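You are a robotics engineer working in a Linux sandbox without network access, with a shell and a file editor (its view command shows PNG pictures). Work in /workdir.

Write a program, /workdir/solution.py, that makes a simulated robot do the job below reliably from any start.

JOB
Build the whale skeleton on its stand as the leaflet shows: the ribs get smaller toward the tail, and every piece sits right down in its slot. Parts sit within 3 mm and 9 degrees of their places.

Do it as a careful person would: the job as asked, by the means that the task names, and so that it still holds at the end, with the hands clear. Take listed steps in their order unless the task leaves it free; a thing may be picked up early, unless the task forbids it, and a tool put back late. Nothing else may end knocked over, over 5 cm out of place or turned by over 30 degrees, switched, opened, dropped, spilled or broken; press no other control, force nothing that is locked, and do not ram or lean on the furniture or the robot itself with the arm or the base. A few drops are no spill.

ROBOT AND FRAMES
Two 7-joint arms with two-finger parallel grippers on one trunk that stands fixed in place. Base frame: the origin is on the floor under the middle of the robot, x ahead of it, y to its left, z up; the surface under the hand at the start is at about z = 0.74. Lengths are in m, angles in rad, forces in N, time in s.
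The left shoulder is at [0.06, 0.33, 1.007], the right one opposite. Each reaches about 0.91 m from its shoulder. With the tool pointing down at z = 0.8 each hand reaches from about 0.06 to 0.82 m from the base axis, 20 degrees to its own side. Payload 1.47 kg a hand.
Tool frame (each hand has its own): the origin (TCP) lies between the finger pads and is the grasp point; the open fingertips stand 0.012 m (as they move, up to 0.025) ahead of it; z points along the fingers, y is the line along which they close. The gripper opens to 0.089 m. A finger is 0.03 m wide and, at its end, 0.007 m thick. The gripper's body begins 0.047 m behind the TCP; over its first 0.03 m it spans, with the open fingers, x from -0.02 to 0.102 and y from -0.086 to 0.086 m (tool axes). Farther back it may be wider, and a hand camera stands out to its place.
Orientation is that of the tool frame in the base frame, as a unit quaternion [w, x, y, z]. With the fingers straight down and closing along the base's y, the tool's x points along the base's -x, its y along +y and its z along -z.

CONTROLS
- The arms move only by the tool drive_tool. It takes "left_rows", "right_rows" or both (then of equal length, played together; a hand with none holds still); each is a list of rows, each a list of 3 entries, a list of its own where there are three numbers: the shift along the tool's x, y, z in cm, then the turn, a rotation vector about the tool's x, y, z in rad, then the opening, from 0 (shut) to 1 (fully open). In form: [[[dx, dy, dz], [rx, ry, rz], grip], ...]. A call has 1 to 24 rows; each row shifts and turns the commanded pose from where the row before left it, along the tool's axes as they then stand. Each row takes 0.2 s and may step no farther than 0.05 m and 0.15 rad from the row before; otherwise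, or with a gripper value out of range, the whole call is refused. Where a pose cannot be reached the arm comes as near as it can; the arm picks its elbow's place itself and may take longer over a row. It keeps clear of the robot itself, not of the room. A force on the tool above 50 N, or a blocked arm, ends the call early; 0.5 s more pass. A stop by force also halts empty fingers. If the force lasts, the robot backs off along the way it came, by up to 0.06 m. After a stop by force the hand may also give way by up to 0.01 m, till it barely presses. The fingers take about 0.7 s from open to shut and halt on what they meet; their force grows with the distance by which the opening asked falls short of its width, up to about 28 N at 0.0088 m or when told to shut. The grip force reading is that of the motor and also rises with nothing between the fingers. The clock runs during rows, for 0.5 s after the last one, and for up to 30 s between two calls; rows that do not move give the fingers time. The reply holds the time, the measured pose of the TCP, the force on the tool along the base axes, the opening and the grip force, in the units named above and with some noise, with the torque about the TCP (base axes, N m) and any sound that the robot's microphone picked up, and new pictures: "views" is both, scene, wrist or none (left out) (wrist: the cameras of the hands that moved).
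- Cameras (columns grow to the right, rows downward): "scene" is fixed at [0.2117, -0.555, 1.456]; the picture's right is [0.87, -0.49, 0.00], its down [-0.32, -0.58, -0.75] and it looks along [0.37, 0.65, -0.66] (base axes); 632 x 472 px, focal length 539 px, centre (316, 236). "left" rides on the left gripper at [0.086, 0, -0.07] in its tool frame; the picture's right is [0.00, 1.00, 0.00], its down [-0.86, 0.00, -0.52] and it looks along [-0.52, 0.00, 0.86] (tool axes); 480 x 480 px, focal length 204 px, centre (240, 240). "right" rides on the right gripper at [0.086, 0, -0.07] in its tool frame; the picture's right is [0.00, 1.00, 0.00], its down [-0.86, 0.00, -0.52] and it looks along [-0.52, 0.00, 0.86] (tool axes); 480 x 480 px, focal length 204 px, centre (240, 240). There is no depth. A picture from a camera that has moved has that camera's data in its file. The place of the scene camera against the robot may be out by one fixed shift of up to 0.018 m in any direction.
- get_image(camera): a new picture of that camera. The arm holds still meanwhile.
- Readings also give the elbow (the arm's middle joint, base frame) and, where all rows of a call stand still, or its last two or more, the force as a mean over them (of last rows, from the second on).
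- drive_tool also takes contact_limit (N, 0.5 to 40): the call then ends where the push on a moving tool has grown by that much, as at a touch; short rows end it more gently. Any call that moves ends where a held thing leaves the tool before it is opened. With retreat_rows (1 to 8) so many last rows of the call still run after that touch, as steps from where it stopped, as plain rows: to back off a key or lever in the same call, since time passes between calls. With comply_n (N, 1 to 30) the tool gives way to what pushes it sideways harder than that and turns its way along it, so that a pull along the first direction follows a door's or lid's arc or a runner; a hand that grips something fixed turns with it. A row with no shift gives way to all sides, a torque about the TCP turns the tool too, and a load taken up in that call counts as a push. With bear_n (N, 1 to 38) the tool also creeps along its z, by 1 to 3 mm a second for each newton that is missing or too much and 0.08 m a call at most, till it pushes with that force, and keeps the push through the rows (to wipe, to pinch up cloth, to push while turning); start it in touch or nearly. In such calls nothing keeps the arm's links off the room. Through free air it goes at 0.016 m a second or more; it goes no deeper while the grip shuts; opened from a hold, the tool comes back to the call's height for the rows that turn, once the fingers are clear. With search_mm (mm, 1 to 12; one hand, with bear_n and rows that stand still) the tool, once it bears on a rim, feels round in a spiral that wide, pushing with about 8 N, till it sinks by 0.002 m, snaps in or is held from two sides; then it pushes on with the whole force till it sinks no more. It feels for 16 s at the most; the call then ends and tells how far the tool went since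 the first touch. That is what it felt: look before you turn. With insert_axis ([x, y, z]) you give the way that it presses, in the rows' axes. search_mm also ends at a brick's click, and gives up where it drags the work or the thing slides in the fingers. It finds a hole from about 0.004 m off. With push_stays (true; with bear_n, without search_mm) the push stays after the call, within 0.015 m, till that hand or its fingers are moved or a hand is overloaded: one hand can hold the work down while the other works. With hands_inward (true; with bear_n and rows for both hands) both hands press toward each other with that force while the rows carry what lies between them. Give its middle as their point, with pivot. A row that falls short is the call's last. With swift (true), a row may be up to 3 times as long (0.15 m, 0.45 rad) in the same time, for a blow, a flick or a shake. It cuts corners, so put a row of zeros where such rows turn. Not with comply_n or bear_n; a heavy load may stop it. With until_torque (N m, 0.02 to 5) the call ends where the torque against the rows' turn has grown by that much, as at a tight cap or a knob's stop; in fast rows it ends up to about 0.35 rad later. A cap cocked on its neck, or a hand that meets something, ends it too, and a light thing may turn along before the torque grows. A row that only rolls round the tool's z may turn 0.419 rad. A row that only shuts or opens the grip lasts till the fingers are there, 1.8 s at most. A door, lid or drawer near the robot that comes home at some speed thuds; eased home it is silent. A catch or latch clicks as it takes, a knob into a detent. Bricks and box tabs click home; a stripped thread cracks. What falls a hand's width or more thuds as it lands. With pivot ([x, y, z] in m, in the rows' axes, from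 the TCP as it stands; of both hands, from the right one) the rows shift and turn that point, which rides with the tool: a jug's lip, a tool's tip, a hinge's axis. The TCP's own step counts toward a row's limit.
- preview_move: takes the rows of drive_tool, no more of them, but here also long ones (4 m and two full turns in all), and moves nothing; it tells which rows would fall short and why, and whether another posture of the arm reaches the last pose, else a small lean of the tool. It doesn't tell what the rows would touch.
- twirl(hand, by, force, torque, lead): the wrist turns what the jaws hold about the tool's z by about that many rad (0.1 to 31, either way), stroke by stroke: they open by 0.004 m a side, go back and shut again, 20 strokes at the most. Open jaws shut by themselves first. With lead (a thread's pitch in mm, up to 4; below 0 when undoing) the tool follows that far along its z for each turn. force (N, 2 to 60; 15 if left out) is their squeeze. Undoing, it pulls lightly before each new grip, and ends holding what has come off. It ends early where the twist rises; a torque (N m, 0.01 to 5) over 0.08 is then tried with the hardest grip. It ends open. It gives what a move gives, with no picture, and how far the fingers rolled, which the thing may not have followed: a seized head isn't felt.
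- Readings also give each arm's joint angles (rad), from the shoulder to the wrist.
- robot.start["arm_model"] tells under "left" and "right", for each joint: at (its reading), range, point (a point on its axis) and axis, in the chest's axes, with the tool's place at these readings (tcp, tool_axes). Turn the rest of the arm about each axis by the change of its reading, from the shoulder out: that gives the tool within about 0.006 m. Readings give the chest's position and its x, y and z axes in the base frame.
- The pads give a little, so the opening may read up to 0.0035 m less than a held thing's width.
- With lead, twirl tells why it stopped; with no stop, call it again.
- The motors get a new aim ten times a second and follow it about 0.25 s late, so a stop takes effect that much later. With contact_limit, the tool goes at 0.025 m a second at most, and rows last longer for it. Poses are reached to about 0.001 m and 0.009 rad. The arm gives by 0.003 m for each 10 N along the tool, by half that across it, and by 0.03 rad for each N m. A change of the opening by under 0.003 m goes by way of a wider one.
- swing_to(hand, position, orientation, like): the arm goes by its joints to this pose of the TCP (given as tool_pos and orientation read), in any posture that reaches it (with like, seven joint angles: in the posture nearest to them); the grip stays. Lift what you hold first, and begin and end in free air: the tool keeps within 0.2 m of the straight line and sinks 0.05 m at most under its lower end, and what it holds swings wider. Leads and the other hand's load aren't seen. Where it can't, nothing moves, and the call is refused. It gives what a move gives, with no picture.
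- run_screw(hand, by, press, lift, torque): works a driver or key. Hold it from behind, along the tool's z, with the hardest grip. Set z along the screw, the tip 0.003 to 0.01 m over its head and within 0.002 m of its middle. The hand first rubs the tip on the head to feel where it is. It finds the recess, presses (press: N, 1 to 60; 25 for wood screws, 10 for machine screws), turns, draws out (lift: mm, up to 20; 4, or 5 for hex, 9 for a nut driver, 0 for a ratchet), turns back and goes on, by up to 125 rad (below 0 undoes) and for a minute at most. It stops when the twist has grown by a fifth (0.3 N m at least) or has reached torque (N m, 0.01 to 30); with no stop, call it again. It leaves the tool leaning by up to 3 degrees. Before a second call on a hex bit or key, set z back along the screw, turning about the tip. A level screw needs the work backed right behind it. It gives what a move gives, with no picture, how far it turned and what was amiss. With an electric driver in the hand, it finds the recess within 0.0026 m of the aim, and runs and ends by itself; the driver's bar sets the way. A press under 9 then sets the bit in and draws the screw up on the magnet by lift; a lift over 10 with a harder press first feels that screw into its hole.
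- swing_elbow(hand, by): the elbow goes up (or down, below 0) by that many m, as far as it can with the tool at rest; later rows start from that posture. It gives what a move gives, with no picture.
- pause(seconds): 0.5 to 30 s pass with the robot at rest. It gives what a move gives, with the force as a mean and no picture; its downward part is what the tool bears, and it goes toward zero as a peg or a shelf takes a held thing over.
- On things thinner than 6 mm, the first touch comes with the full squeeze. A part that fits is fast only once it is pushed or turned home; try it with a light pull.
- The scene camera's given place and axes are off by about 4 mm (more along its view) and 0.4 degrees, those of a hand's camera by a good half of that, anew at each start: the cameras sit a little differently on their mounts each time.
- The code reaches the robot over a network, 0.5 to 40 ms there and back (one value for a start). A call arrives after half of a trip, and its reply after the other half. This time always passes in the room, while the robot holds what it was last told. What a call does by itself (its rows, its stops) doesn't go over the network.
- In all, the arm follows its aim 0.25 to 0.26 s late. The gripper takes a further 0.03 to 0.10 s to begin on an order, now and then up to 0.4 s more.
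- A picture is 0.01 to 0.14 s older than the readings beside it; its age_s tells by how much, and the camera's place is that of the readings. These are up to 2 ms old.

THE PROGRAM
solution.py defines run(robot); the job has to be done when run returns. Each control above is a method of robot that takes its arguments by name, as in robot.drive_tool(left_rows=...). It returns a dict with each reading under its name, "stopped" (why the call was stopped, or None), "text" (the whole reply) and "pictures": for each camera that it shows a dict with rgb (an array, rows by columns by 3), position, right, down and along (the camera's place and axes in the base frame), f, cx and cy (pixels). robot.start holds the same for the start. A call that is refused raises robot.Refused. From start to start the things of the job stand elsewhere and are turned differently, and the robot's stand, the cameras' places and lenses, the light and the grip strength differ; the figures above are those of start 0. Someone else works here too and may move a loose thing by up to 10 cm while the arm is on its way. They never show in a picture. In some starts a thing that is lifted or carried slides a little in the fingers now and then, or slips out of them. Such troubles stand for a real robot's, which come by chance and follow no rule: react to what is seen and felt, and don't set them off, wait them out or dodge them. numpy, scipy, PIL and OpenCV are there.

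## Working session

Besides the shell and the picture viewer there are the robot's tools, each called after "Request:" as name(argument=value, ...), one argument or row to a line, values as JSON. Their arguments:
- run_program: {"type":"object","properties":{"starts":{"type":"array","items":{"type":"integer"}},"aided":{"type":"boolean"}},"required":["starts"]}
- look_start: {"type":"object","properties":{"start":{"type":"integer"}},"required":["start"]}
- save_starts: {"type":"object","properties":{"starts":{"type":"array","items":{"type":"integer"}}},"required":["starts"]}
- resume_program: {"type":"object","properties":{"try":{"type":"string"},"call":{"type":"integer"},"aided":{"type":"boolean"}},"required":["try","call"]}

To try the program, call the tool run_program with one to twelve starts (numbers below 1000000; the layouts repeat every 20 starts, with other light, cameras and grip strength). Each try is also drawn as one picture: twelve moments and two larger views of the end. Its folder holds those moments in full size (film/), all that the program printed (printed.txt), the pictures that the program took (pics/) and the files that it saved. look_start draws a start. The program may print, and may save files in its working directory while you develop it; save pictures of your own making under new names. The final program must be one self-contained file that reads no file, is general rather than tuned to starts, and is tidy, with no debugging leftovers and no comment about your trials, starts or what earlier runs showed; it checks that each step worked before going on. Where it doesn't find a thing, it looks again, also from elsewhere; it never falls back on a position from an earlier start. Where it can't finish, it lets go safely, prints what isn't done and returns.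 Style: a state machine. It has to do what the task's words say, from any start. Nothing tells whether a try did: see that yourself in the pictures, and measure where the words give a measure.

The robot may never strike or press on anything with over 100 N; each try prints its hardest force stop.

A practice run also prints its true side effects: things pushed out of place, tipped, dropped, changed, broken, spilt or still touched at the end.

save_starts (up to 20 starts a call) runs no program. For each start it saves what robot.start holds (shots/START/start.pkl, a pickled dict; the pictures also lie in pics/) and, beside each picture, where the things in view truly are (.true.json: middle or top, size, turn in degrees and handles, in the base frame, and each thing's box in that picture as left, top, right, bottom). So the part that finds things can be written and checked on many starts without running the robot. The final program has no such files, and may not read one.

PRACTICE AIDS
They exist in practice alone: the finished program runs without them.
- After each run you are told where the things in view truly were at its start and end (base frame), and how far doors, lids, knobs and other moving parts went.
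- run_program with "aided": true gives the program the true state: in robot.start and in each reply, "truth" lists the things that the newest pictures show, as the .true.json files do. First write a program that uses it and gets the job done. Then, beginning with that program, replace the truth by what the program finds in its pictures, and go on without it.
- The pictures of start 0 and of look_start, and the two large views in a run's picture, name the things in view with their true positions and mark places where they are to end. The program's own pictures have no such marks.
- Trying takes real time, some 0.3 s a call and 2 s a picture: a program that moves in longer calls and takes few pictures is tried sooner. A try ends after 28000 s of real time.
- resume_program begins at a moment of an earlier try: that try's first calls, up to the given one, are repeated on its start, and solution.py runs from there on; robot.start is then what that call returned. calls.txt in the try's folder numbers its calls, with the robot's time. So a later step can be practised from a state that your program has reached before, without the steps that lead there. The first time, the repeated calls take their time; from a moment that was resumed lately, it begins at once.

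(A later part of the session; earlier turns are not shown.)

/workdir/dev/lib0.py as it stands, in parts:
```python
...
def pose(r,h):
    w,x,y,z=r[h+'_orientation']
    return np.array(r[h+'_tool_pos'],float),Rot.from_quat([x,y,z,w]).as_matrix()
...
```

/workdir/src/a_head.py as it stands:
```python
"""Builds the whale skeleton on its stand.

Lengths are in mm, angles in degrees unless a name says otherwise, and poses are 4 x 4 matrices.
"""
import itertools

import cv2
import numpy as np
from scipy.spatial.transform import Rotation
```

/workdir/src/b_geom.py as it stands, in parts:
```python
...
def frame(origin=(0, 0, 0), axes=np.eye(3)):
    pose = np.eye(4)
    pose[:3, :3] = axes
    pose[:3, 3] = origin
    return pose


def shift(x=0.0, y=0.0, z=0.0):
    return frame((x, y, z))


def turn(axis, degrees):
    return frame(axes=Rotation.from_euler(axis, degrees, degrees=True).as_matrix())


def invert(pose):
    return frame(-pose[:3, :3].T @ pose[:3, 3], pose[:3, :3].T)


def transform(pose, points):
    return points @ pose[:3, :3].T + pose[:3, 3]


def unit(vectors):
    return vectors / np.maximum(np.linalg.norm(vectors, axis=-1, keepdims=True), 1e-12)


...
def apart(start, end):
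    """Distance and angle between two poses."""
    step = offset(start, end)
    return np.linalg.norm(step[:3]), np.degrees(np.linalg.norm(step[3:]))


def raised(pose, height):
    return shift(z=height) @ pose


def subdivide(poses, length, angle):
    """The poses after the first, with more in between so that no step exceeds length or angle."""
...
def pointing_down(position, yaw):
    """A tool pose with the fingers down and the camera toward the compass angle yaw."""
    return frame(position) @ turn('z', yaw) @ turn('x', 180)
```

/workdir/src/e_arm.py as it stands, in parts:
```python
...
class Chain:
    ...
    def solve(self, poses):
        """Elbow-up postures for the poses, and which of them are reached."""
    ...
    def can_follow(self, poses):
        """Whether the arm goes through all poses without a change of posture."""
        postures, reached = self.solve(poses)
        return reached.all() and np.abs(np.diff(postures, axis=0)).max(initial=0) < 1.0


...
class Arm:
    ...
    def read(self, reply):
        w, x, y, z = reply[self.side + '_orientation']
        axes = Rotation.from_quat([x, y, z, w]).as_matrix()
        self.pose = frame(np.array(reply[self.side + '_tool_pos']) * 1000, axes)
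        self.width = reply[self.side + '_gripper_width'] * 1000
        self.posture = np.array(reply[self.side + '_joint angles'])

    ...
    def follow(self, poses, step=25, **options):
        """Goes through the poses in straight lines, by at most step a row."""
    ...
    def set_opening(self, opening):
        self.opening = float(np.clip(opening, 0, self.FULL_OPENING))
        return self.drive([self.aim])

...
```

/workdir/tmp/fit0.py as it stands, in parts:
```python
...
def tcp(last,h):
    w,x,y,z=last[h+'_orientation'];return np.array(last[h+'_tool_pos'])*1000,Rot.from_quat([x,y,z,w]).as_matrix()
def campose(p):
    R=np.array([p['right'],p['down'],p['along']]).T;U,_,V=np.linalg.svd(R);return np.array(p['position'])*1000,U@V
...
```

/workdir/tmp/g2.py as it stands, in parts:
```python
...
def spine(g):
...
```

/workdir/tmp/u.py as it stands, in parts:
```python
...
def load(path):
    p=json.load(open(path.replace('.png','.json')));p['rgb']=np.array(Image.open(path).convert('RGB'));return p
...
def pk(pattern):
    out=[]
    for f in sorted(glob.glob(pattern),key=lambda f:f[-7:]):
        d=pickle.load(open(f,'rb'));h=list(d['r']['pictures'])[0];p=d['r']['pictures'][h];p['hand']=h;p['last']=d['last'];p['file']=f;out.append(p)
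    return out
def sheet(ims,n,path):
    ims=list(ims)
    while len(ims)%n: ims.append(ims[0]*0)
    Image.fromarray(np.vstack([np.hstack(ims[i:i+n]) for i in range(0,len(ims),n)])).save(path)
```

View /workdir/tmp/a.png

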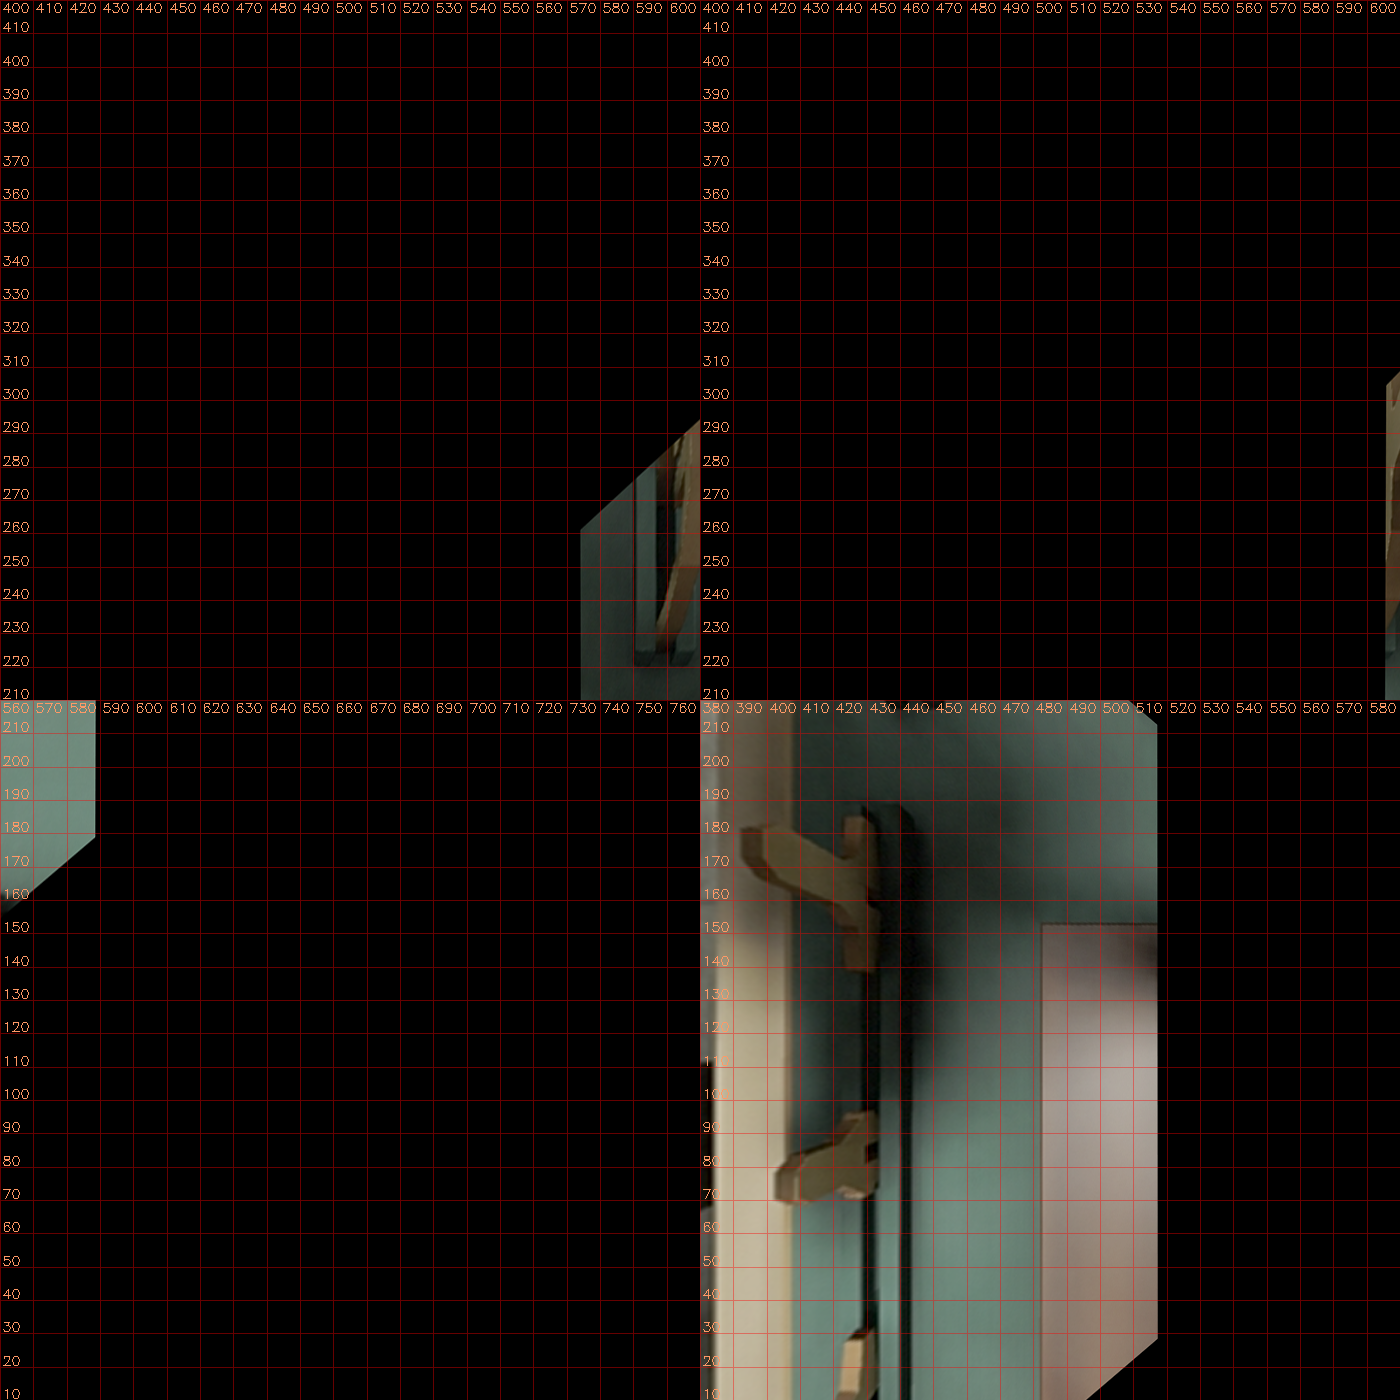

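```bash
cd /workdir; cat > src/c_kit.py <<'EOF'

# ---------------------------------------------------------------- the kit

def cross2(a, b):
    return a[..., 0] * b[..., 1] - a[..., 1] * b[..., 0]


def mirrored(half):
    return half + [(-x, y) for x, y in half[::-1] if x]


def rectangle(half_x, half_y, y=0.0):
    return [(-half_x, y - half_y), (half_x, y - half_y), (half_x, y + half_y), (-half_x, y + half_y)]


class Plate:
    """An outline in the x-y plane, with holes, drawn out along z."""

    def __init__(self, loops, bottom=-2.5, top=2.5):
        self.bottom, self.top = bottom, top
        loops = [np.array(loop, float) for loop in loops]
        loops = [loop if (cross2(loop, np.roll(loop, -1, 0)).sum() > 0) == (k == 0) else loop[::-1]
                 for k, loop in enumerate(loops)]
        self.starts = np.vstack(loops)
        self.ends = np.vstack([np.roll(loop, -1, 0) for loop in loops])
        self.before = np.vstack([np.roll(loop, 1, 0) for loop in loops])

    def edges(self):
        """Start and end of each edge, and the outward normals of the two faces that meet there."""
        def at(points, z):
            return np.c_[points, np.full(len(points), z)]

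        side = np.cross(unit(at(self.ends - self.starts, 0)), UP)
        previous = np.cross(unit(at(self.starts - self.before, 0)), UP)
        up = np.tile(UP, (len(side), 1))
        return np.hstack([
            [at(self.starts, self.top), at(self.ends, self.top), up, side],
            [at(self.starts, self.bottom), at(self.ends, self.bottom), -up, side],
            [at(self.starts, self.bottom), at(self.starts, self.top), side, previous]])

    def covers(self, points):
        """Whether x-y points lie on the plate."""
        start, along = self.starts, self.ends - self.starts
        x, y = points[:, :1], points[:, 1:2]
        straddles = (start[:, 1] > y) != (self.ends[:, 1] > y)
        ahead = (along[:, 0] * (y - start[:, 1]) - (x - start[:, 0]) * along[:, 1]) * along[:, 1] > 0
        return (straddles & ahead).sum(axis=1) % 2 == 1

    def blocks(self, points, eye):
        """Whether the plate lies between the points and the eye."""
        sight = eye - points
        sight[:, 2] = np.where(np.abs(sight[:, 2]) < 1e-6, 1e-6, sight[:, 2])
        enter, leave = np.sort((np.array([[self.bottom], [self.top]]) - points[:, 2]) / sight[:, 2], axis=0)
        enter, leave = np.maximum(enter, 0.4 / np.linalg.norm(sight, axis=1)), np.minimum(leave, 1)
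        first = points[:, :2] + enter[:, None] * sight[:, :2]
        run = (leave - enter)[:, None] * sight[:, :2]
        near = ((leave > enter) & (np.minimum(first, first + run) < self.starts.max(axis=0)).all(axis=1)
                & (np.maximum(first, first + run) > self.starts.min(axis=0)).all(axis=1))
        first, run, along = first[near], run[near][:, None], self.ends - self.starts
        to_edge = self.starts - first[:, None]
        divisor = cross2(run, along) + 1e-12
        on_run, on_edge = cross2(to_edge, along) / divisor, cross2(to_edge, run) / divisor
        crosses = ((on_run > 0) & (on_run < 1) & (on_edge >= 0) & (on_edge <= 1)).any(axis=1)
        near[near] = crosses | self.covers(first)
        return near

    def rim(self, spacing):
        """Points along the outline, and the outward normals there."""
        along = self.ends - self.starts
        counts = np.ceil(np.linalg.norm(along, axis=1) / spacing).astype(int)
        edge = np.repeat(np.arange(len(along)), counts)
        share = np.concatenate([np.arange(count) / count for count in counts])
        return self.starts[edge] + share[:, None] * along[edge], unit(along[edge, ::-1] * [1, -1])

    def inside(self, spacing):
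        low, high = self.starts.min(axis=0) + spacing / 2, self.starts.max(axis=0)
        grid = np.mgrid[low[0]:high[0]:spacing, low[1]:high[1]:spacing].reshape(2, -1).T
        return grid[self.covers(grid)]

    def surface(self):
        outline = np.vstack([self.rim(3.0)[0], self.inside(5.0)])
        return np.vstack([np.c_[outline, np.full(len(outline), z)] for z in (self.bottom, self.top)])


class Hold:
    """Two opposite faces to pinch: a rectangle in the x-z plane of a frame whose y is the closing line.

    The frame's z is the way that the fingers best come from; aside is the best place for the
    rectangle's middle along the pads, toward the camera.
    """

    def __init__(self, middle, closing, approach, width, half_size, aside=0.0, cost=0.0):
        closing, approach = unit(np.array(closing, float)), np.array(approach, float)
        self.frame = frame(middle, np.array([np.cross(closing, approach), closing, approach]).T)
        self.width, self.aside, self.cost = width, aside, cost
        x, z = half_size
        self.patch = np.mgrid[0.5 - x:x, 0:1, 0.5 - z:z].reshape(3, -1).T


class Kind:
    """One shape of piece. All are cut from 5 mm sheet; z is across the sheet."""

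    def __init__(self, name, plates, holds=(), depth=0.0, reversible=True, dark=False):
        self.name, self.plates, self.holds = name, plates, holds
        self.depth = depth  # how far it goes down from the first possible touch to its seat
        self.dark = dark
        self.twins = [np.eye(4), turn('y', 180)] if reversible else [np.eye(4)]
        self.edges = np.hstack([plate.edges() for plate in plates])
        self.surface = np.vstack([plate.surface() for plate in plates])
        self.middle = np.append(plates[0].inside(1.0).mean(axis=0), 0)
        self.radius = np.linalg.norm(self.surface - self.middle, axis=1).max()


def cross_piece(name, wing, tab):
    """A piece that straddles the spine; its origin is the top of its notch."""
    half = [(2.8, 0), (2.8, -11.5), (4, -14), (9, -14)] + wing + [(6, 9), (6, tab - 4), (3, tab)]
    hold = Hold((0, (tab + 7) / 2, 0), (1, 0, 0), (0, -1, 0), 12, (2.5, (tab - 15) / 2), aside=8)
    return Kind(name, [Plate([mirrored(half)])], [hold], depth=24)


def notch_place(number):
    """Where the floor of one of the spine's notches is, counted from the head."""
    along = 90 - 18 * number
    return along, back_height(along) - 10


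def back_height(along):
    return 29.8 - 14 * (along / 126) ** 2


def spine_outline():
    """x runs toward the head from midway between the legs, y up from the underside."""
    outline = [(-185.5, -1), (-185.5, -7.4), (-175.3, -15), (-125, -15), (-72, 0)]
    for x in (-63, 63):
        outline += [(x + dx, y) for dx, y in mirrored([(4, 0), (2.8, 2.4), (2.8, 8)])[::-1]]
    outline += [(72.5, 0), (120, -15), (175, -15), (194.5, -5.5), (194.5, -1)]
    outline += [(143 + dx, y) for dx, y in mirrored([(25, -1), (25, 9.2), (23.2, 11), (10, 11), (10, 21.2), (8.2, 23)])]
    outline += [(106, -1), (101, back_height(101))]
    for number in range(13):
        x, floor = notch_place(number)
        front, rear = back_height(x + 4), back_height(x - 4)
        outline += [(x + 4, front), (x + 2.8, front - 2.4), (x + 2.8, floor),
                    (x - 2.8, floor), (x - 2.8, rear - 2.4), (x - 4, rear)]
    outline += [(-135, back_height(-135)), (-142.3, -1)]
    return outline + [(-164 + dx, y) for dx, y in mirrored([(8, -1), (8, 6.2), (6.2, 8)])]


BASE_HEIGHT = 22.0
RAIL_HEIGHT = 10.0
BASE = Kind('base', [Plate([rectangle(50, 140), rectangle(12.3, 2.8, 63), rectangle(12.3, 2.8, -63)], -BASE_HEIGHT, 0)])
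LEG = Kind('leg', [Plate([mirrored([(10.8, -12), (12, -10.8), (12, 0), (20, 0), (20, 4), (10, 37), (10, 103),
                                    (4, 103), (2.8, 100.6), (2.8, 91)])])],
           [Hold((0, 87, 0), (0, 0, 1), (0, -1, 0), 5, (10, 14)),
            Hold((0, 87, 0), (1, 0, 0), (0, -1, 0), 20, (2.5, 14), cost=1)], depth=12, dark=True)
SPINE = Kind('spine', [Plate([spine_outline()])],
             [Hold((x, 15, 0), (0, 0, 1), (0, -1, 0), 5, (16, 11), cost=abs(x - 6) / 40) for x in (6, -24, 36)]
             + [Hold((0, 15, 0), (0, 1, 0), (0, 0, z), 29.8, (14, 2.5), cost=1) for z in (1, -1)],
             depth=20, reversible=False)
LARGE_RIB = cross_piece('large rib', [(10.3, -0.4), (18.9, -0.9), (28.4, -14), (31, -37), (24.8, -66), (31, -66),
                                      (37, -37.3), (34.1, -11.6), (22.1, 5), (8, 6)], 30)
MEDIUM_RIB = cross_piece('medium rib', [(10.2, -0.4), (15.2, -0.8), (22.8, -9.3), (25, -27), (20, -50), (26, -50),
                                        (31, -27.3), (28.5, -6.8), (18.3, 5), (8, 6)], 30)
SMALL_RIB = cross_piece('small rib', [(10.2, -0.4), (11.6, -1), (17.4, -5.4), (19, -17), (15.2, -34), (21.3, -34),
                                      (25, -17.5), (23, -1.3), (14.8, 5.1), (8, 6)], 30)
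FLIPPERS = cross_piece('flipper piece', [(9.7, -7.2), (22, -10), (36, -30), (60, -50), (74, -50), (50, -16),
                                         (26, 2), (8, 5.6)], 26)
WIDE_BONE = cross_piece('wide tail bone', [(9.8, -6.2), (22, -4), (22, 1), (9.8, 3.1)], 32)
NARROW_BONE = cross_piece('narrow tail bone', [(9.8, -5), (12, -4), (12, 1), (10.6, 1.4)], 24)
FLUKE = Kind('fluke', [Plate([mirrored([(8, 18), (24, 8), (43, -12), (50, -28), (28, -20), (8, -20), (0, -14)]),
                              rectangle(2.8, 8.3)])],
             [Hold((side * 21.1, -2.3, 0), (side * 0.098, 0.995, 0), (0, 0, z), 37.8, (16, 2.5))
              for side in (1, -1) for z in (1, -1)], depth=9)
JAW_WINDOW = [(8, 44), (17, 30), (22, 6), (21, -22), (8, -22)]
JAW = Kind('jaw', [Plate([mirrored([(0, 62), (11, 56), (22, 36), (28, 8), (28, -18), (21, -34)]),
                          rectangle(2.8, 25.3), JAW_WINDOW, [(-x, y) for x, y in JAW_WINDOW]])],
           [Hold((0, -5, 0), (1, 0, 0), (0, 0, z), 56, (13, 2.5), aside=-4) for z in (1, -1)], depth=24)
SKULL = Kind('skull', [Plate([mirrored([(0, 62), (7, 56), (16, 26), (19, 0), (27, -6), (27, -20), (12, -30)]),
                              rectangle(2.8, 10.3)]),
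                       Plate([mirrored([(0, 28), (10, 14), (16, -12), (10, -28)]), rectangle(2.8, 10.3)], 2.5, 7.5)],
             [Hold((0, -13, 0), (1, 0, 0), (0, 0, -1), 54, (7, 2.5))], depth=12, reversible=False)
FLAT_KINDS = (FLUKE, JAW, SKULL)

# The base's frame has its origin in the middle of the top, with y toward the whale's head.
ACROSS = turn('x', 90)
ALONG = turn('z', 90) @ ACROSS


class Step:
    """A piece to set: its kind and its seat, on the base or on the spine."""

    def __init__(self, name, kind, seat):
        self.name, self.kind, self.seat = name, kind, seat
        self.on_spine = kind not in (LEG, SPINE)


def leaflet_steps():
    def in_notch(kind, number):
        return Step(f'{kind.name} in notch {number + 1}', kind,
                    invert(ALONG) @ shift(0, *notch_place(number)) @ ACROSS)

    def on_post(kind, along, height):
        return Step(kind.name, kind, invert(ALONG) @ shift(0, along, height + 2.5))

    ribs = [LARGE_RIB] * 3 + [MEDIUM_RIB] * 2 + [SMALL_RIB] * 2
    bones = [WIDE_BONE] * 3 + [NARROW_BONE] * 2
    return ([Step('front leg', LEG, shift(y=63) @ ACROSS), Step('rear leg', LEG, shift(y=-63) @ ACROSS),
             Step('spine', SPINE, shift(z=83) @ ALONG)]
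            + [in_notch(kind, number) for number, kind in enumerate(ribs, 1)] + [in_notch(FLIPPERS, 0)]
            + [in_notch(kind, number) for number, kind in enumerate(bones, 8)]
            + [on_post(FLUKE, -164, -1), on_post(JAW, 143, -1), on_post(SKULL, 143, 11)])


class Piece:
    """A thing on the mat, with its pose in the robot's frame as last seen."""

    def __init__(self, kind, pose):
        self.kind, self.pose = kind, pose
        self.step = None  # the step whose seat it sits in

    @property
    def middle(self):
        return transform(self.pose, self.kind.middle)

EOF
cat > src/d_hand.py <<'EOF'

# ---------------------------------------------------------------- the hand's shape

CAMERA_PLACE = np.array([86.0, 0.0, -70.0])
PAD_HALF_WIDTH = 16.0


def fingertip(opening):
    """How far the fingertips stand ahead of the tool's origin."""
    return -25.2 + np.sqrt(50 ** 2 - (opening / 2 - 11) ** 2)


def hand_boxes(inner, outer=None):
    """Low and high corners of boxes round the hand, as the fingers move between two openings."""
    outer = inner if outer is None else outer
    tip = fingertip(np.clip(22, inner, outer))
    near, far = inner / 2, outer / 2
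    finger = [(-12.5, near, -17, 12.5, far + 7, tip), (-15, near, -17, 15, far + 7, tip - 1.2),
              (-16, near, -17, 16, far + 7, tip - 3), (-9, near, -17, 9, far + 13, tip - 9),
              (-15, near, -30, 15, far + 24, -17), (-15, near, -45, 15, min(far + 38, 86), -30),
              (-15, near, -85, 15, min(far + 50, 86), -45)]
    other = [(x0, -y1, z0, x1, -y0, z1) for x0, y0, z0, x1, y1, z1 in finger]
    body = [(-37, -55, -190, 37, 55, -42), (-55, -16, -115, -33, 16, -75), (33, -14, -130, 103, 14, -66),
            (-70, -70, -300, 70, 70, -190)]
    return np.array(finger + other + body, float).reshape(-1, 2, 3)


def box_corners(boxes):
    picks = np.array(list(itertools.product((0, 1), repeat=3)))
    return boxes[:, picks, np.arange(3)]


def free_advance(tool, boxes, points, margin):
    """How far the hand can go on along its z before it comes within margin of a point."""
    local = transform(invert(tool), points)
    local = local[(np.abs(local[:, :2]) < 110).all(axis=1) & (local[:, 2] < 80)][:, None]
    within = ((local[..., :2] > boxes[:, 0, :2] - margin) & (local[..., :2] < boxes[:, 1, :2] + margin)).all(axis=2)
    within &= local[..., 2] > boxes[:, 0, 2]
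    return (local[..., 2] - boxes[:, 1, 2] - margin)[within].min(initial=50.0)


def hand_touches(tool, boxes, points, margin):
    local = transform(invert(tool), points)
    local = local[(np.abs(local[:, :2]) < 110 + margin).all(axis=1) & (local[:, 2] < 26 + margin)][:, None]
    return ((local > boxes[:, 0] - margin) & (local < boxes[:, 1] + margin)).all(axis=2).any()

EOF
cat > src/f_plan.py <<'EOF'

# ---------------------------------------------------------------- room to move

class Space:
    """What the hands must keep clear of: points on things, the mat, and whatever stands round the mat."""

    def __init__(self, mat, half_size, points):
        self.mat, self.half_size, self.points = mat, half_size, points
        self.tree = cKDTree(points)
        self.open_side = unit(transform(invert(mat), np.zeros(3))[:2])

    def height_over_mat(self, points):
        return points[..., 2].min() - self.mat[2, 3]

    def strays(self, points):
        """Whether a point leaves a funnel that opens upward from the mat, except toward the robot."""
        local = transform(invert(self.mat), points)
        beyond = np.abs(local[:, :2]) - self.half_size - 50 - 0.45 * local[:, 2:]
        return ((beyond > 0) & (np.sign(local[:, :2]) * self.open_side < 0.7)).any()

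    def fits(self, tool, boxes, margin, held=None):
        """Whether there is room for the hand, and for the points of what it holds."""
        corners = transform(tool, box_corners(boxes).reshape(-1, 3))
        if self.height_over_mat(corners) < margin or self.strays(corners):
            return False
        if held is not None:
            points = transform(tool, held)
            if self.height_over_mat(points) < margin or self.tree.query(points, distance_upper_bound=margin)[0].min() < margin:
                return False
        return not hand_touches(tool, boxes, self.points, margin)

    def free_advance(self, tool, boxes, margin):
        corners = transform(tool, box_corners(boxes))
        to_mat = (self.height_over_mat(corners) - 0.8) / max(-tool[2, 2], 0.05)
        return min(to_mat, free_advance(tool, boxes, self.points, margin))


def lean(tool):
    return np.degrees(np.arccos(np.clip(-tool[2, 2], -1, 1)))


def lean_and_yaw(tool):
    """Splits a tool's orientation into a yaw about the vertical and a lean (rotation vector) after it."""
    leaning = unit(np.cross(-UP, tool[:3, 2])) * np.radians(lean(tool))
    upright = Rotation.from_rotvec(-leaning).as_matrix() @ tool[:3, :3]
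    return leaning, np.degrees(np.arctan2(upright[1, 0], upright[0, 0]))


def crossing(start, end, long_way):
    """Poses on the straight line between two, with the yaw going the short or the long way round."""
    (first_lean, first_yaw), (last_lean, last_yaw) = lean_and_yaw(start), lean_and_yaw(end)
    swing = (last_yaw - first_yaw + 180) % 360 - 180
    swing -= long_way * np.copysign(360, swing)
    line = end[:3, 3] - start[:3, 3]
    count = 2 + int(max(np.linalg.norm(line) / 20, abs(swing) / 7, np.linalg.norm(last_lean - first_lean) / 0.1))
    return [frame(start[:3, 3] + share * line,
                  Rotation.from_rotvec(first_lean + share * (last_lean - first_lean)).as_matrix())
            @ pointing_down((0, 0, 0), first_yaw + share * swing) for share in np.linspace(0, 1, count)]


def find_route(space, chain, start, end, opening, held=None):
    """The lowest free way from start to end, as up, across and down; None if there is none."""
    boxes = hand_boxes(opening)

    def over(pose, height, inward):
        rise = height - pose[2, 3]
        toward_shoulder = unit((chain.shoulder - pose[:3, 3]) * [1, 1, 0])
        return frame(rise * UP + inward * min(1, rise / 60) * toward_shoulder) @ pose

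    def is_free(poses, margin):
        return all(space.fits(pose, boxes, margin, held) for pose in poses)

    floor = max(start[2, 3], end[2, 3])
    for extra, inward in itertools.product((0, 15, 30, 50, 75, 105, 140, 180), (0, 45, 100)):
        first, last = over(start, floor + extra, inward), over(end, floor + extra, inward)
        up, down = subdivide([start, first], 12, 5), subdivide([end, last], 12, 5)[::-1]
        if not is_free([first, last], 8) or not is_free(up + down, 2):
            continue
        for long_way in (False, True):
            across = crossing(first, last, long_way)
            if chain.can_follow([start] + up + across + down + [end]):
                if is_free(across, 8):
                    return across + [end]
                break
    return None


# ---------------------------------------------------------------- grasps

LIFT = 20.0   # straight up, out of the rails
HOVER = 50.0  # back along the fingers, before a grasp
ABOVE = 8.0   # over the first possible touch, before a piece goes in
EASE = 6.0    # how much wider than the piece the fingers open to let go


class Grasp:
    """A way to take a piece and to set it down: the tool's pose in the piece's frame, and the piece's goal."""

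    def __init__(self, hold, tool, opening, goal, cost):
        self.width, self.tool, self.opening, self.goal, self.cost = hold.width, tool, opening, goal, cost
        self.arm = None


def list_grasps(space, piece, goals, depth):
    """All grasps that have room both where the piece is and at one of the goals, the best first."""
    grasps = []
    leans = (0, 15, -15, 30, -30, 45, -45, 60, -60, 75, -75, 90, -90)
    for hold, degrees, half_turn in itertools.product(piece.kind.holds, leans, (0, 180)):
        turned = hold.frame @ turn('y', degrees) @ turn('z', half_turn)
        if lean(piece.pose @ turned) > 70:
            continue
        patch = transform(invert(turned) @ hold.frame, hold.patch)
        squeezed = hand_boxes(hold.width + 1.5)
        releasing = hand_boxes(hold.width, hold.width + EASE)
        for aside, play in itertools.product(hold.aside + np.array([0, -4, 4, -8, -12, -16, -20]), (14, 7)):
            tool = turned @ shift(-aside, 0, -fingertip(hold.width))
            opening = hold.width + play
            advance = min(patch[:, 2].max() + (6 if piece.kind in FLAT_KINDS else 0.5),
                          free_advance(tool, squeezed[:14], piece.kind.surface, 0.1) + 1.0,
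                          free_advance(tool, squeezed[14:], piece.kind.surface, 3.0),
                          space.free_advance(piece.pose @ tool, hand_boxes(hold.width, opening), 1.5))
            for goal in goals:
                if lean(goal @ tool) > 95:
                    continue
                reach = min(advance, space.free_advance(goal @ tool, releasing, 1.0))
                area = np.sum((patch[:, 2] < reach) & (np.abs(patch[:, 0] + aside) < PAD_HALF_WIDTH - 1))
                if area < 14 or reach < patch[:, 2].min() + 2.5:
                    continue
                cost = (hold.cost + np.log(len(patch) / area) + abs(aside - hold.aside) / 20 + (14 - play) / 20
                        + (lean(piece.pose @ tool) / 50) ** 2 + (lean(goal @ tool) / 50) ** 2
                        + 0.05 * max(0, patch[:, 2].max() + 6 - reach))
                grasps.append(Grasp(hold, tool @ shift(z=reach), opening, goal, cost))
    return sorted(grasps, key=lambda grasp: grasp.cost)


def choose_grasp(space, arms, piece, goals, depth):
    """The best grasp with which one arm can fetch the piece and bring it to a goal; None if there is none."""
    grasps = list_grasps(space, piece, goals, depth)
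    if not grasps:
        return None
    options = []
    for arm in arms:
        takes = [piece.pose @ grasp.tool for grasp in grasps]
        puts = [grasp.goal @ grasp.tool for grasp in grasps]
        stations = takes + puts + [pose @ shift(z=-HOVER) for pose in takes] + [raised(pose, depth + 25) for pose in puts]
        postures, reached = arm.chain.solve(stations)
        postures = postures.reshape(4, len(grasps), 7)
        strain = 0.1 * np.abs(postures[0, :, 6] - postures[1, :, 6]) + 0.3 * np.maximum(0, 1.0 - postures[..., 3]).sum(axis=0)
        options += [(grasps[k].cost + strain[k], k, arm) for k in np.flatnonzero(reached.reshape(4, -1).all(axis=0))]
    for _, k, arm in sorted(options, key=lambda option: option[0])[:25]:
        grasp = grasps[k]
        take, put = piece.pose @ grasp.tool, grasp.goal @ grasp.tool
        boxes = hand_boxes(grasp.width, grasp.width + EASE)
        held = transform(invert(grasp.tool), piece.kind.surface[::3])
        if (all(space.fits(raised(put, height), boxes, 0.5) for height in np.arange(0, depth + 30, 8))
                and find_route(space, arm.chain, raised(take, LIFT), raised(put, depth + ABOVE), grasp.width, held)):
            grasp.arm = arm
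            return grasp
    return None

EOF
sed -i 's/^from scipy.spatial.transform import Rotation/from scipy.spatial import cKDTree\nfrom scipy.spatial.transform import Rotation/' src/a_head.py
cat > dev/layout.py <<'EOF'

MS={0:(500,150),1:(450,0),2:(500,0),3:(600,150),4:(550,50),5:(550,50),6:(400,100),7:(400,-50),8:(500,50),9:(500,0),10:(500,100),11:(450,0),12:(550,100),13:(450,100),14:(500,50),15:(500,100),16:(550,0),17:(450,100),18:(550,0),19:(450,-50)}
def known_layout(M):
    mx,my=M;P=[]
    def up(kind,x,y): P.append(Piece(kind,shift(mx+x,my+y,749-kind.surface[:,1].min())@ALONG))
    for k,L in ((LEG,[(90,120),(90,45)]),(SPINE,[(150,-40)]),(FLIPPERS,[(90,-130)]),(LARGE_RIB,[(-110,300),(-30,210),(50,300)]),(MEDIUM_RIB,[(-30,305),(50,205)]),(SMALL_RIB,[(-110,205),(130,260)]),(WIDE_BONE,[(-120,110),(-120,-40),(-120,-115)]),(NARROW_BONE,[(-120,35),(-120,-185)])):
        for x,y in L: up(k,x,y)
    for k,x in ((FLUKE,-85),(SKULL,26.5),(JAW,125)): P.append(Piece(k,shift(mx+x,my-345,761.5)))
    return shift(mx,my-10,749),np.array([170,390.]),shift(mx-15,my-40,771),P
def known_rails(P):
    out=[]
    for p in P:
        if p.kind in FLAT_KINDS: continue
        x0,x1=p.kind.surface[:,0].min()-8,p.kind.surface[:,0].max()+8;y=p.kind.surface[:,1].min()+10
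        out.append(transform(p.pose,np.array([(x,y,z) for x in np.arange(x0,x1,4) for z in (-9,-3.5,3.5,9)])))
    return np.vstack(out)
EOF
cat > dev/t_plan.py <<'EOF'
import glob,pickle,time,sys
for f in sorted(glob.glob('/workdir/src/[a-f]_*.py')): exec(compile(open(f).read(),f,'exec'))
exec(open('/workdir/dev/layout.py').read())
np.set_printoptions(suppress=True,precision=1,linewidth=200)
class R: pass
for s in map(int,sys.argv[1:]):
    r=R();r.start=pickle.load(open(f'/workdir/shots/{s}/start.pkl','rb'));arms=[Arm(r,'left'),Arm(r,'right')]
    mat,half,base,P=known_layout(MS[s]);rails=known_rails(P);spine=None
    print('start',s,MS[s])
    for st in leaflet_steps():
        t0=time.time()
        p=[p for p in P if p.kind is st.kind and p.step is None][0]
        seat=(spine if st.on_spine else base)@st.seat
        sp=Space(mat,half,np.vstack([rails,transform(base,BASE.surface)]+[transform(q.pose,q.kind.surface) for q in P if q is not p]))
        g=choose_grasp(sp,arms,p,[seat@t for t in st.kind.twins],st.kind.depth)
        if g:
            a,b=p.pose@g.tool,g.goal@g.tool
            rt=find_route(sp,g.arm.chain,raised(a,LIFT),raised(b,st.kind.depth+ABOVE),g.width,transform(invert(g.tool),p.kind.surface[::3]))
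            print(f'{st.name:28s}',g.arm.side[0],g.tool[:3,3],'lean %.0f %.0f yaw %.0f %.0f'%(lean(a),lean(b),lean_and_yaw(a)[1],lean_and_yaw(b)[1]),'open',g.opening,'cost %.2f'%g.cost,'z %.0f'%rt[0][2,3],len(rt),'%.1fs'%(time.time()-t0))
        else: print(st.name,'NONE','%.1fs'%(time.time()-t0))
        p.pose=seat;p.step=st
        if st.kind is SPINE: spine=seat
EOF
python dev/t_plan.py 4 3 7
```

```text
start 4 (550, 50)
front leg                    l [ 0.  97.1  0. ] lean 0 0 yaw -90 -180 open 19 cost 0.28 z 888 15 2.7s
rear leg                     l [ 0.  97.1  0. ] lean 0 0 yaw -90 -180 open 19 cost 0.28 z 888 15 2.4s
spine                        l [ 6.  28.1  0. ] lean 0 0 yaw 90 90 open 19 cost 0.34 z 910 9 2.6s
large rib in notch 2         l [-0.  35.5 -8. ] lean 0 0 yaw -0 -90 open 26 cost 0.28 z 987 16 1.7s
large rib in notch 3         l [-0.  35.5 -8. ] lean 0 0 yaw -0 90 open 26 cost 0.28 z 989 15 1.6s
large rib in notch 4         l [-0.  35.5 -8. ] lean 0 0 yaw -0 90 open 26 cost 0.28 z 990 18 1.7s
medium rib in notch 5        l [-0.  35.5 -8. ] lean 0 0 yaw -0 90 open 26 cost 0.28 z 991 19 1.8s
medium rib in notch 6        l [-0.  35.5 -8. ] lean 0 0 yaw -0 90 open 26 cost 0.28 z 1016 15 1.9s
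small rib in notch 7         l [-0.  35.5 -8. ] lean 0 0 yaw -0 90 open 26 cost 0.28 z 991 17 1.9s
small rib in notch 8         l [-0.  35.5 -8. ] lean 0 0 yaw -0 90 open 26 cost 0.28 z 990 21 1.9s
flipper piece in notch 1     r [-0.  35.5 -8. ] lean 0 0 yaw -0 -90 open 26 cost 0.28 z 984 15 2.3s
wide tail bone in notch 9    r [ 0.  35.5  8. ] lean 0 0 yaw 180 90 open 26 cost 0.28 z 954 15 2.0s
wide tail bone in notch 10   r [ 0.  35.5  8. ] lean 0 0 yaw 180 90 open 26 cost 0.28 z 952 15 2.4s
wide tail bone in notch 11   r [ 0.  35.5  8. ] lean 0 0 yaw 180 90 open 26 cost 0.28 z 934 15 2.0s
narrow tail bone in notch 12 r [ 0.  35.5  8. ] lean 0 0 yaw 180 90 open 26 cost 0.28 z 946 15 2.2s
narrow tail bone in notch 13 l [-0.  35.5 -8. ] lean 0 0 yaw -0 90 open 26 cost 0.28 z 927 15 2.2s
fluke                        r [21.1 -2.3 19.7] lean 0 0 yaw 174 174 open 51.8 cost 0.24 z 907 10 1.7s
jaw                          r [ 0.  -9.  13.8] lean 0 0 yaw -90 -90 open 70 cost 0.08 z 951 26 1.7s
skull                        r [  0.  -13.   14.2] lean 0 0 yaw -90 -90 open 68 cost 0.00 z 932 24 2.3s
start 3 (600, 150)
front leg                    l [ 0.  97.1  0. ] lean 0 0 yaw 90 0 open 19 cost 0.28 z 888 15 2.6s
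rear leg                     l [ 0.  97.1  0. ] lean 0 0 yaw 90 0 open 19 cost 0.28 z 888 15 2.7s
spine                        l [ 8.4 24.1  0. ] lean 15 15 yaw -90 -90 open 19 cost 0.52 z 906 11 2.6s
large rib in notch 2         l [ 0.  35.5  8. ] lean 0 0 yaw 180 90 open 26 cost 0.28 z 987 17 1.7s
large rib in notch 3         l [-0.  35.5 -8. ] lean 0 0 yaw -0 90 open 26 cost 0.28 z 989 15 1.6s
large rib in notch 4         l [ 0.  35.5  8. ] lean 0 0 yaw 180 90 open 26 cost 0.28 z 990 19 1.7s
medium rib in notch 5        l [ 0.  35.5  8. ] lean 0 0 yaw 180 90 open 26 cost 0.28 z 991 19 1.8s
medium rib in notch 6        l [-0.  35.5 -8. ] lean 0 0 yaw -0 90 open 26 cost 0.28 z 1016 15 1.9s
small rib in notch 7         l [-0.  35.5 -8. ] lean 0 0 yaw -0 90 open 26 cost 0.28 z 991 17 1.9s
small rib in notch 8         l [-0.  35.5 -8. ] lean 0 0 yaw -0 90 open 26 cost 0.28 z 990 21 1.9s
flipper piece in notch 1     l [-0.  35.5 -8. ] lean 0 0 yaw -0 -90 open 26 cost 0.28 z 984 15 2.4s
wide tail bone in notch 9    l [-0.  35.5 -8. ] lean 0 0 yaw -0 90 open 26 cost 0.28 z 954 17 2.1s
wide tail bone in notch 10   r [ 0.  35.5  8. ] lean 0 0 yaw 180 90 open 26 cost 0.28 z 952 15 2.5s
wide tail bone in notch 11   r [ 0.  35.5  8. ] lean 0 0 yaw 180 90 open 26 cost 0.28 z 934 15 2.0s
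narrow tail bone in notch 12 r [ 0.  35.5  8. ] lean 0 0 yaw 180 90 open 26 cost 0.28 z 946 15 2.2s
narrow tail bone in notch 13 l [-0.  35.5 -8. ] lean 0 0 yaw -0 90 open 26 cost 0.28 z 927 15 1.7s
fluke                        r [21.1 -2.3 19.7] lean 0 0 yaw 174 174 open 51.8 cost 0.24 z 907 10 1.5s
jaw                          r [ 0.  -6.3 18.2] lean 30 30 yaw 90 90 open 70 cost 1.67 z 956 26 1.7s
skull                        r [  0.  -22.4  16.3] lean 30 30 yaw 90 90 open 68 cost 1.19 z 954 25 1.5s
start 7 (400, -50)
front leg                    l [ 0.  97.1  0. ] lean 0 0 yaw 90 0 open 19 cost 0.28 z 888 15 2.5s
rear leg                     l [ 0.  97.1  0. ] lean 0 0 yaw 90 0 open 19 cost 0.28 z 888 15 2.5s
spine                        r [ 6.  28.1  0. ] lean 0 0 yaw 90 90 open 19 cost 0.34 z 910 11 2.6s
large rib in notch 2         l [-0.  35.5 -8. ] lean 0 0 yaw -0 -90 open 26 cost 0.28 z 987 16 1.8s
large rib in notch 3         r [ 0.  35.5  8. ] lean 0 0 yaw 180 90 open 26 cost 0.28 z 989 15 1.9s
large rib in notch 4         l [-0.  35.5 -8. ] lean 0 0 yaw -0 90 open 26 cost 0.28 z 990 18 1.8s
medium rib in notch 5        r [ 0.  35.5  8. ] lean 0 0 yaw 180 90 open 26 cost 0.28 z 991 19 2.2s
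medium rib in notch 6        r [ 0.  35.5  8. ] lean 0 0 yaw 180 90 open 26 cost 0.28 z 1016 16 2.0s
small rib in notch 7         r [ 0.  35.5  8. ] lean 0 0 yaw 180 90 open 26 cost 0.28 z 971 15 1.9s
small rib in notch 8         l [-0.  35.5 -8. ] lean 0 0 yaw -0 90 open 26 cost 0.28 z 990 21 2.0s
flipper piece in notch 1     l [ 0.  35.5  8. ] lean 0 0 yaw 180 -90 open 26 cost 0.28 z 1009 15 2.9s
wide tail bone in notch 9    r [ 0.  35.5  8. ] lean 0 0 yaw 180 90 open 26 cost 0.28 z 954 15 2.1s
wide tail bone in notch 10   r [ 0.  35.5  8. ] lean 0 0 yaw 180 90 open 26 cost 0.28 z 952 15 2.5s
wide tail bone in notch 11   r [ 0.  35.5  8. ] lean 0 0 yaw 180 90 open 26 cost 0.28 z 934 15 2.1s
narrow tail bone in notch 12 r [ 0.  35.5  8. ] lean 0 0 yaw 180 90 open 26 cost 0.28 z 946 15 2.1s
narrow tail bone in notch 13 l [-0.  35.5 -8. ] lean 0 0 yaw -0 90 open 26 cost 0.28 z 927 15 1.7s
fluke                        r [21.1 -2.3 19.7] lean 0 0 yaw -6 -6 open 51.8 cost 0.24 z 907 10 1.6s
jaw                          r [ 0.  -1.  13.8] lean 0 0 yaw 90 90 open 70 cost 0.08 z 951 26 1.7s
skull                        r [  0.  -13.   14.2] lean 0 0 yaw 90 90 open 68 cost 0.00 z 932 24 1.5s
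```

```bash
cd /workdir/tmp; python -c "
from fit0 import *
np.set_printoptions(precision=4)
for pat in ('/workdir/runs/011_start4/*_0*.pkl','/workdir/runs/007_start4/cal_right*.pkl','/workdir/runs/004_start6/*_0*.pkl'):
  for h in ('left','right'):
    P=[p for p in pk(pat) if p['hand']==h]
    if not P: continue
    D=[];E=[];W=[]
    for p in P:
        t,R=campose(p);tp,Rt=tcp(p['last'],h);D.append(Rt.T@R);E.append(Rt.T@(t-tp));W.append(t-tp-Rt@[86,0,-70])
    print(h,len(P),np.mean(D,0).ravel(),np.std(D,0).max());print(np.mean(E,0),np.std(E,0),np.mean(W,0),np.std(W,0))
print({k:v for k,v in P[0].items() if k not in('rgb','last')})
"
```

```text
left 40 [-0.0003 -0.8557 -0.5174  1.     -0.0007  0.0006 -0.0008 -0.5174  0.8557] 0.0009943331176889621
[ 84.8892   0.868  -70.8545] [0.5455 0.9049 0.1269] [-1.6255  0.5914  0.8541] [0.2111 0.26   0.128 ]
right 9 [ 0.0003 -0.8557 -0.5175  1.      0.0002  0.0003 -0.0001 -0.5175  0.8557] 0.0011463324371829779
[ 85.7868   0.0044 -69.6346] [0.2426 0.2106 0.1866] [-0.168  -0.2025 -0.3764] [0.1926 0.1999 0.1704]
right 15 [-0.0009 -0.8561 -0.5168  1.     -0.0008 -0.0004 -0.0001 -0.5168  0.8561] 0.001230372588305481
[ 85.7734   0.0123 -69.7087] [0.3913 0.376  0.1622] [-0.2568 -0.298  -0.3728] [0.271  0.1939 0.2289]
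{'position': array([ 0.5749, -0.0619,  0.9071]), 'right': array([0.001 , 1.    , 0.0044]), 'down': array([ 0.5576, -0.0042,  0.8301]), 'along': array([ 0.8301,  0.0016, -0.5576]), 'f': 204.4, 'cx': 240.0, 'cy': 240.0, 'age_s': 0.046, 'hand': 'right', 'file': '/workdir/runs/004_start6/leaf_001.pkl'}
```

```bash
cd /workdir; cat >> src/f_plan.py <<'EOF'

# ---------------------------------------------------------------- places to look from

CLEAR_SIGHT = np.array([-0.326, 0.0, 0.945])  # tool axes; the middle of what the fingers leave of the picture


def find_lookout(space, arm, eye, target, pitches=(0, -15, 15, -30, 30)):
    """A route to a tool pose that has the camera at eye and the target well in sight; None if there is none."""
    sight = unit(np.asarray(target, float) - eye)
    poses = [pointing_down(eye, yaw) @ turn('y', pitch) @ shift(*-CAMERA_PLACE)
             for yaw in range(0, 360, 15) for pitch in pitches]
    postures, reached = arm.chain.solve(poses)
    aside = np.degrees(np.arccos(np.clip([sight @ pose[:3, :3] @ CLEAR_SIGHT for pose in poses], -1, 1)))
    costs = ((aside / 15) ** 2 + (np.array([lean(pose) for pose in poses]) / 20) ** 2
             + 0.25 * np.abs(postures[:, 6] - arm.posture[6]) + np.maximum(0, np.abs(postures[:, 6]) - 2.7))
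    boxes = hand_boxes(arm.opening)
    usable = [k for k in np.argsort(costs) if reached[k] and aside[k] < 28 and space.fits(poses[k], boxes, 10)]
    for k in usable[:4]:
        route = find_route(space, arm.chain, arm.aim, poses[k], arm.opening)
        if route:
            return route
    return None

EOF
cat > dev/recorder.py <<'EOF'

import pickle as _pickle, time as _time
class Recorder:
    """dev only: logs calls and replies"""
    def __init__(s,robot):
        s._r=robot;s.start=robot.start;s.Refused=robot.Refused;s.log=[('start',{},s._pack(robot.start),0)];s.t0=_time.time();s.notes=[];s.truth=robot.start.get('truth')
    def _pack(s,r):
        r=dict(r)
        if r.get('pictures'): r['pictures']={k:dict(p,rgb=cv2.imencode('.png',p['rgb'])[1]) for k,p in r['pictures'].items()}
        return r
    def note(s,*a): s.notes.append((len(s.log),)+a)
    def __getattr__(s,name):
        def call(**kw):
            try: r=getattr(s._r,name)(**kw)
            except s.Refused as e:
                s.log.append((name,kw,str(e),_time.time()-s.t0));raise
            s.log.append((name,kw,s._pack(r),_time.time()-s.t0))
            if 'truth' in r and r.get('pictures'): s.truth=r['truth']
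            return r
        return call
    def save(s): _pickle.dump((s.log,s.notes),open('log.pkl','wb'))
EOF
cat > dev/blind.py <<'EOF'

np.set_printoptions(suppress=True,precision=1,linewidth=200)
def blind(robot):
    arms=[Arm(robot,'left'),Arm(robot,'right')]
    T=robot.start['truth'];M=None
    for t in T:
        if t['name']=='whale spine': M=(round(t['centre'][0]*1000-150),round(t['centre'][1]*1000+35))
        if t['name']=='flipper piece': M=(round(t['centre'][0]*1000-90),round(t['centre'][1]*1000+130))
    print('M',M);robot.note('M',M)
    mat,half,base,P=known_layout(M);rails=known_rails(P);spine=None
    def space(skip=None): return Space(mat,half,np.vstack([rails,transform(base,BASE.surface)]+[transform(q.pose,q.kind.surface) for q in P if q is not skip]))
    def park(a):
        goal=pointing_down((330,440 if a.side=='left' else -440,1060),0)
        if max(apart(a.pose,goal))<20: return
        if a.pose[2,3]<990:
            r=find_route(space(),a.chain,a.aim,goal,a.opening)
            if r: print('park',a.follow(r,45));return
        if not a.swing(goal):
            r=find_route(space(),a.chain,a.aim,goal,a.opening);print('park refused',r and a.follow(r,45))
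    def snap(a,tag,near=None):
        robot.get_image(camera=a.side);robot.note('pic',tag,a.side)
        if near is not None:
            T=[t for t in robot.truth if near.kind.name in t['name']]
            for t in sorted(T,key=lambda t:np.linalg.norm(np.array(t['centre'])*1000-a.pose[:3,3]))[:1]+[t for t in robot.truth if 'spine' in t['name'] and near.kind is not SPINE and t['tilt']]: print('   T',tag,t['name'],t['centre'],t['yaw'],t['tilt'],t['foot_top_z'],'tcp',a.pose[:3,3])
    def look(a,eye,target,tag,**kw):
        r=find_lookout(space(),a,np.array(eye,float),target,**kw)
        if not r: print('no lookout',tag,a.side,eye);return False
        e=a.follow(r,45)
        if e!='done': print('look',tag,e,a.posture)
        snap(a,tag);return True
    for a in arms: park(a)
    for a,sg in zip(arms,(1,-1)):
        if not a.swing(pointing_down((400,sg*120,1120),sg*90)): print('overview refused')
        snap(a,'overview')
        B=lambda *p:transform(base,np.array(p,float))
        for eye,tg,pit in (((0,90,205),(0,0,0),(0,)),((70,0,205),(0,0,0),(0,)),((0,-90,205),(0,0,0),(0,)),((-10,0,230),(0,0,0),(25,)),((-30,sg*190,190),(0,0,0),(-25,))):
            look(a,B(*eye),B(*tg),'cal',pitches=pit)
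        for x,y in ((-110,100),(110,100),(110,290),(-110,290)):
            look(a,transform(mat,np.array([x,sg*y,250.])),transform(mat,np.array([0,sg*y,0.])),'survey')
        park(a)
    for st in leaflet_steps():
        print('=====',st.name)
        p=[p for p in P if p.kind is st.kind and p.step is None][0];p.step=st
        seat=(spine if st.on_spine else base)@st.seat;D=st.kind.depth
        sp=space(p);g=choose_grasp(sp,arms,p,[seat@t for t in st.kind.twins],D)
        if not g: print('NO GRASP');continue
        a=g.arm;robot.note('piece',st.name,p.pose,g.tool,g.goal,a.side)
        for o in arms:
            if o is not a: park(o)
        take,put=p.pose@g.tool,g.goal@g.tool
        a.opening=g.opening
        for tag,pose in (('top',take@shift(-60,0,-HOVER-15)),('hover',take@shift(z=-HOVER))):
            r=find_route(space(),a.chain,a.aim,pose,a.opening)
            if not r: print('no route',tag);continue
            e=a.follow(r,40);snap(a,tag,p if tag=='hover' else None)
            if e!='done': print(tag,e)
        a.follow([take@shift(z=-28)],12);e=a.follow([take],4,contact_limit=5);a.set_opening(0)
        print('grip',a.side,e,'w',a.width,'q',np.round(a.posture*57.3),'err',a.pose[:3,3]-take[:3,3]);snap(a,'grip',p)
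        def lost(where):
            print('LOST',where,a.pose[:3,3]);snap(a,'lost',p);robot.note('lost',where,a.pose);at=a.pose[:3,3]*[1,1,0]
            a.set_opening(60);a.follow([raised(a.aim,20)]);P.remove(p)
            for d in ((0,0),(90,0),(0,90),(0,-90),(-90,0)): look(a,at+[*d,1040],at+[0,0,760],'seek')
            print([(t['name'],t['centre'],t['tilt']) for t in robot.truth if t['tilt']>3])
        if abs(a.width-g.width)>3.5: lost('empty')
        else:
          while True:
            held=transform(invert(g.tool),p.kind.surface[::3])
            if a.follow([raised(take,LIFT)],5)=='lost': lost('lift');break
            r=find_route(sp,a.chain,a.aim,raised(put,D+ABOVE),g.width,held)
            e=a.follow(r[:-1]+[raised(put,D+ABOVE+6)],22)
            if e=='done': e=a.follow([r[-1]],3)
            if e=='lost': lost('carry');break
            if e!='done': print('carry',e)
            snap(a,'above',p);print('   err',a.pose[:3,3]-r[-1][:3,3],'q',np.round(a.posture*57.3))
            if st.kind is LEG:
                e=a.follow([raised(put,-3)],2,contact_limit=4)
                if a.pose[2,3]-put[2,3]>6 and e!='lost':
                    rep=robot.drive_tool(**{a.side+'_rows':[[[0,0,0],[0,0,0],0]]*2},bear_n=6,search_mm=3);a.read(rep);a.aim=a.pose;print('   searched')
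            elif st.kind in FLAT_KINDS:
                e=a.follow([raised(put,D-3.5)],1.5,contact_limit=4);snap(a,'engaged',p);print('   err',a.pose[:3,3]-put[:3,3])
                if e!='lost':
                    sp_t=[t for t in robot.truth if 'spine' in t['name']]
                    if not sp_t or sp_t[0]['tilt']==0: e=a.follow([raised(put,3)],1.5,contact_limit=4)
            else:
                e=a.follow([raised(put,6)],2,contact_limit=4);snap(a,'engaged',p)
                if e=='done': e=a.follow([raised(put,2)],2,contact_limit=4)
            print('   insert',e,'short by',round(a.pose[2,3]-put[2,3],1))
            if e=='lost': lost('insert');break
            snap(a,'seated',p)
            a.set_opening(g.width+EASE);a.follow([raised(a.aim,28)],4);a.follow([raised(a.aim,25)],12);p.pose=seat;snap(a,'done',p)
            break
        if st.kind is SPINE:
            spine=seat
            if p not in P: print('spine lost');return
            look(a,transform(base,np.array([-120,40,230.])),transform(base,np.array([0,40,90.])),'spine')
            look(a,transform(base,np.array([0,0,290.])),transform(base,np.array([0,0,90.])),'spine')
        if st.kind is LEG and p not in P: print('leg lost');return
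    for eye,tg in (((-130,100,220),(0,100,90)),((-130,-100,220),(0,-100,90)),((0,0,300),(0,0,90)),((110,-60,230),(0,-60,90))):
        look(a,transform(base,np.array(eye,float)),transform(base,np.array(tg,float)),'final')
    park(a)
def run(robot):
    rec=Recorder(robot)
    try: blind(rec)
    finally: rec.save();print('calls',len(rec.log),'real',rec.log[-1][3])
EOF
cat src/[a-f]_*.py dev/layout.py dev/recorder.py dev/blind.py > solution.py; python -c "import solution"
```

```text
(no output)
```

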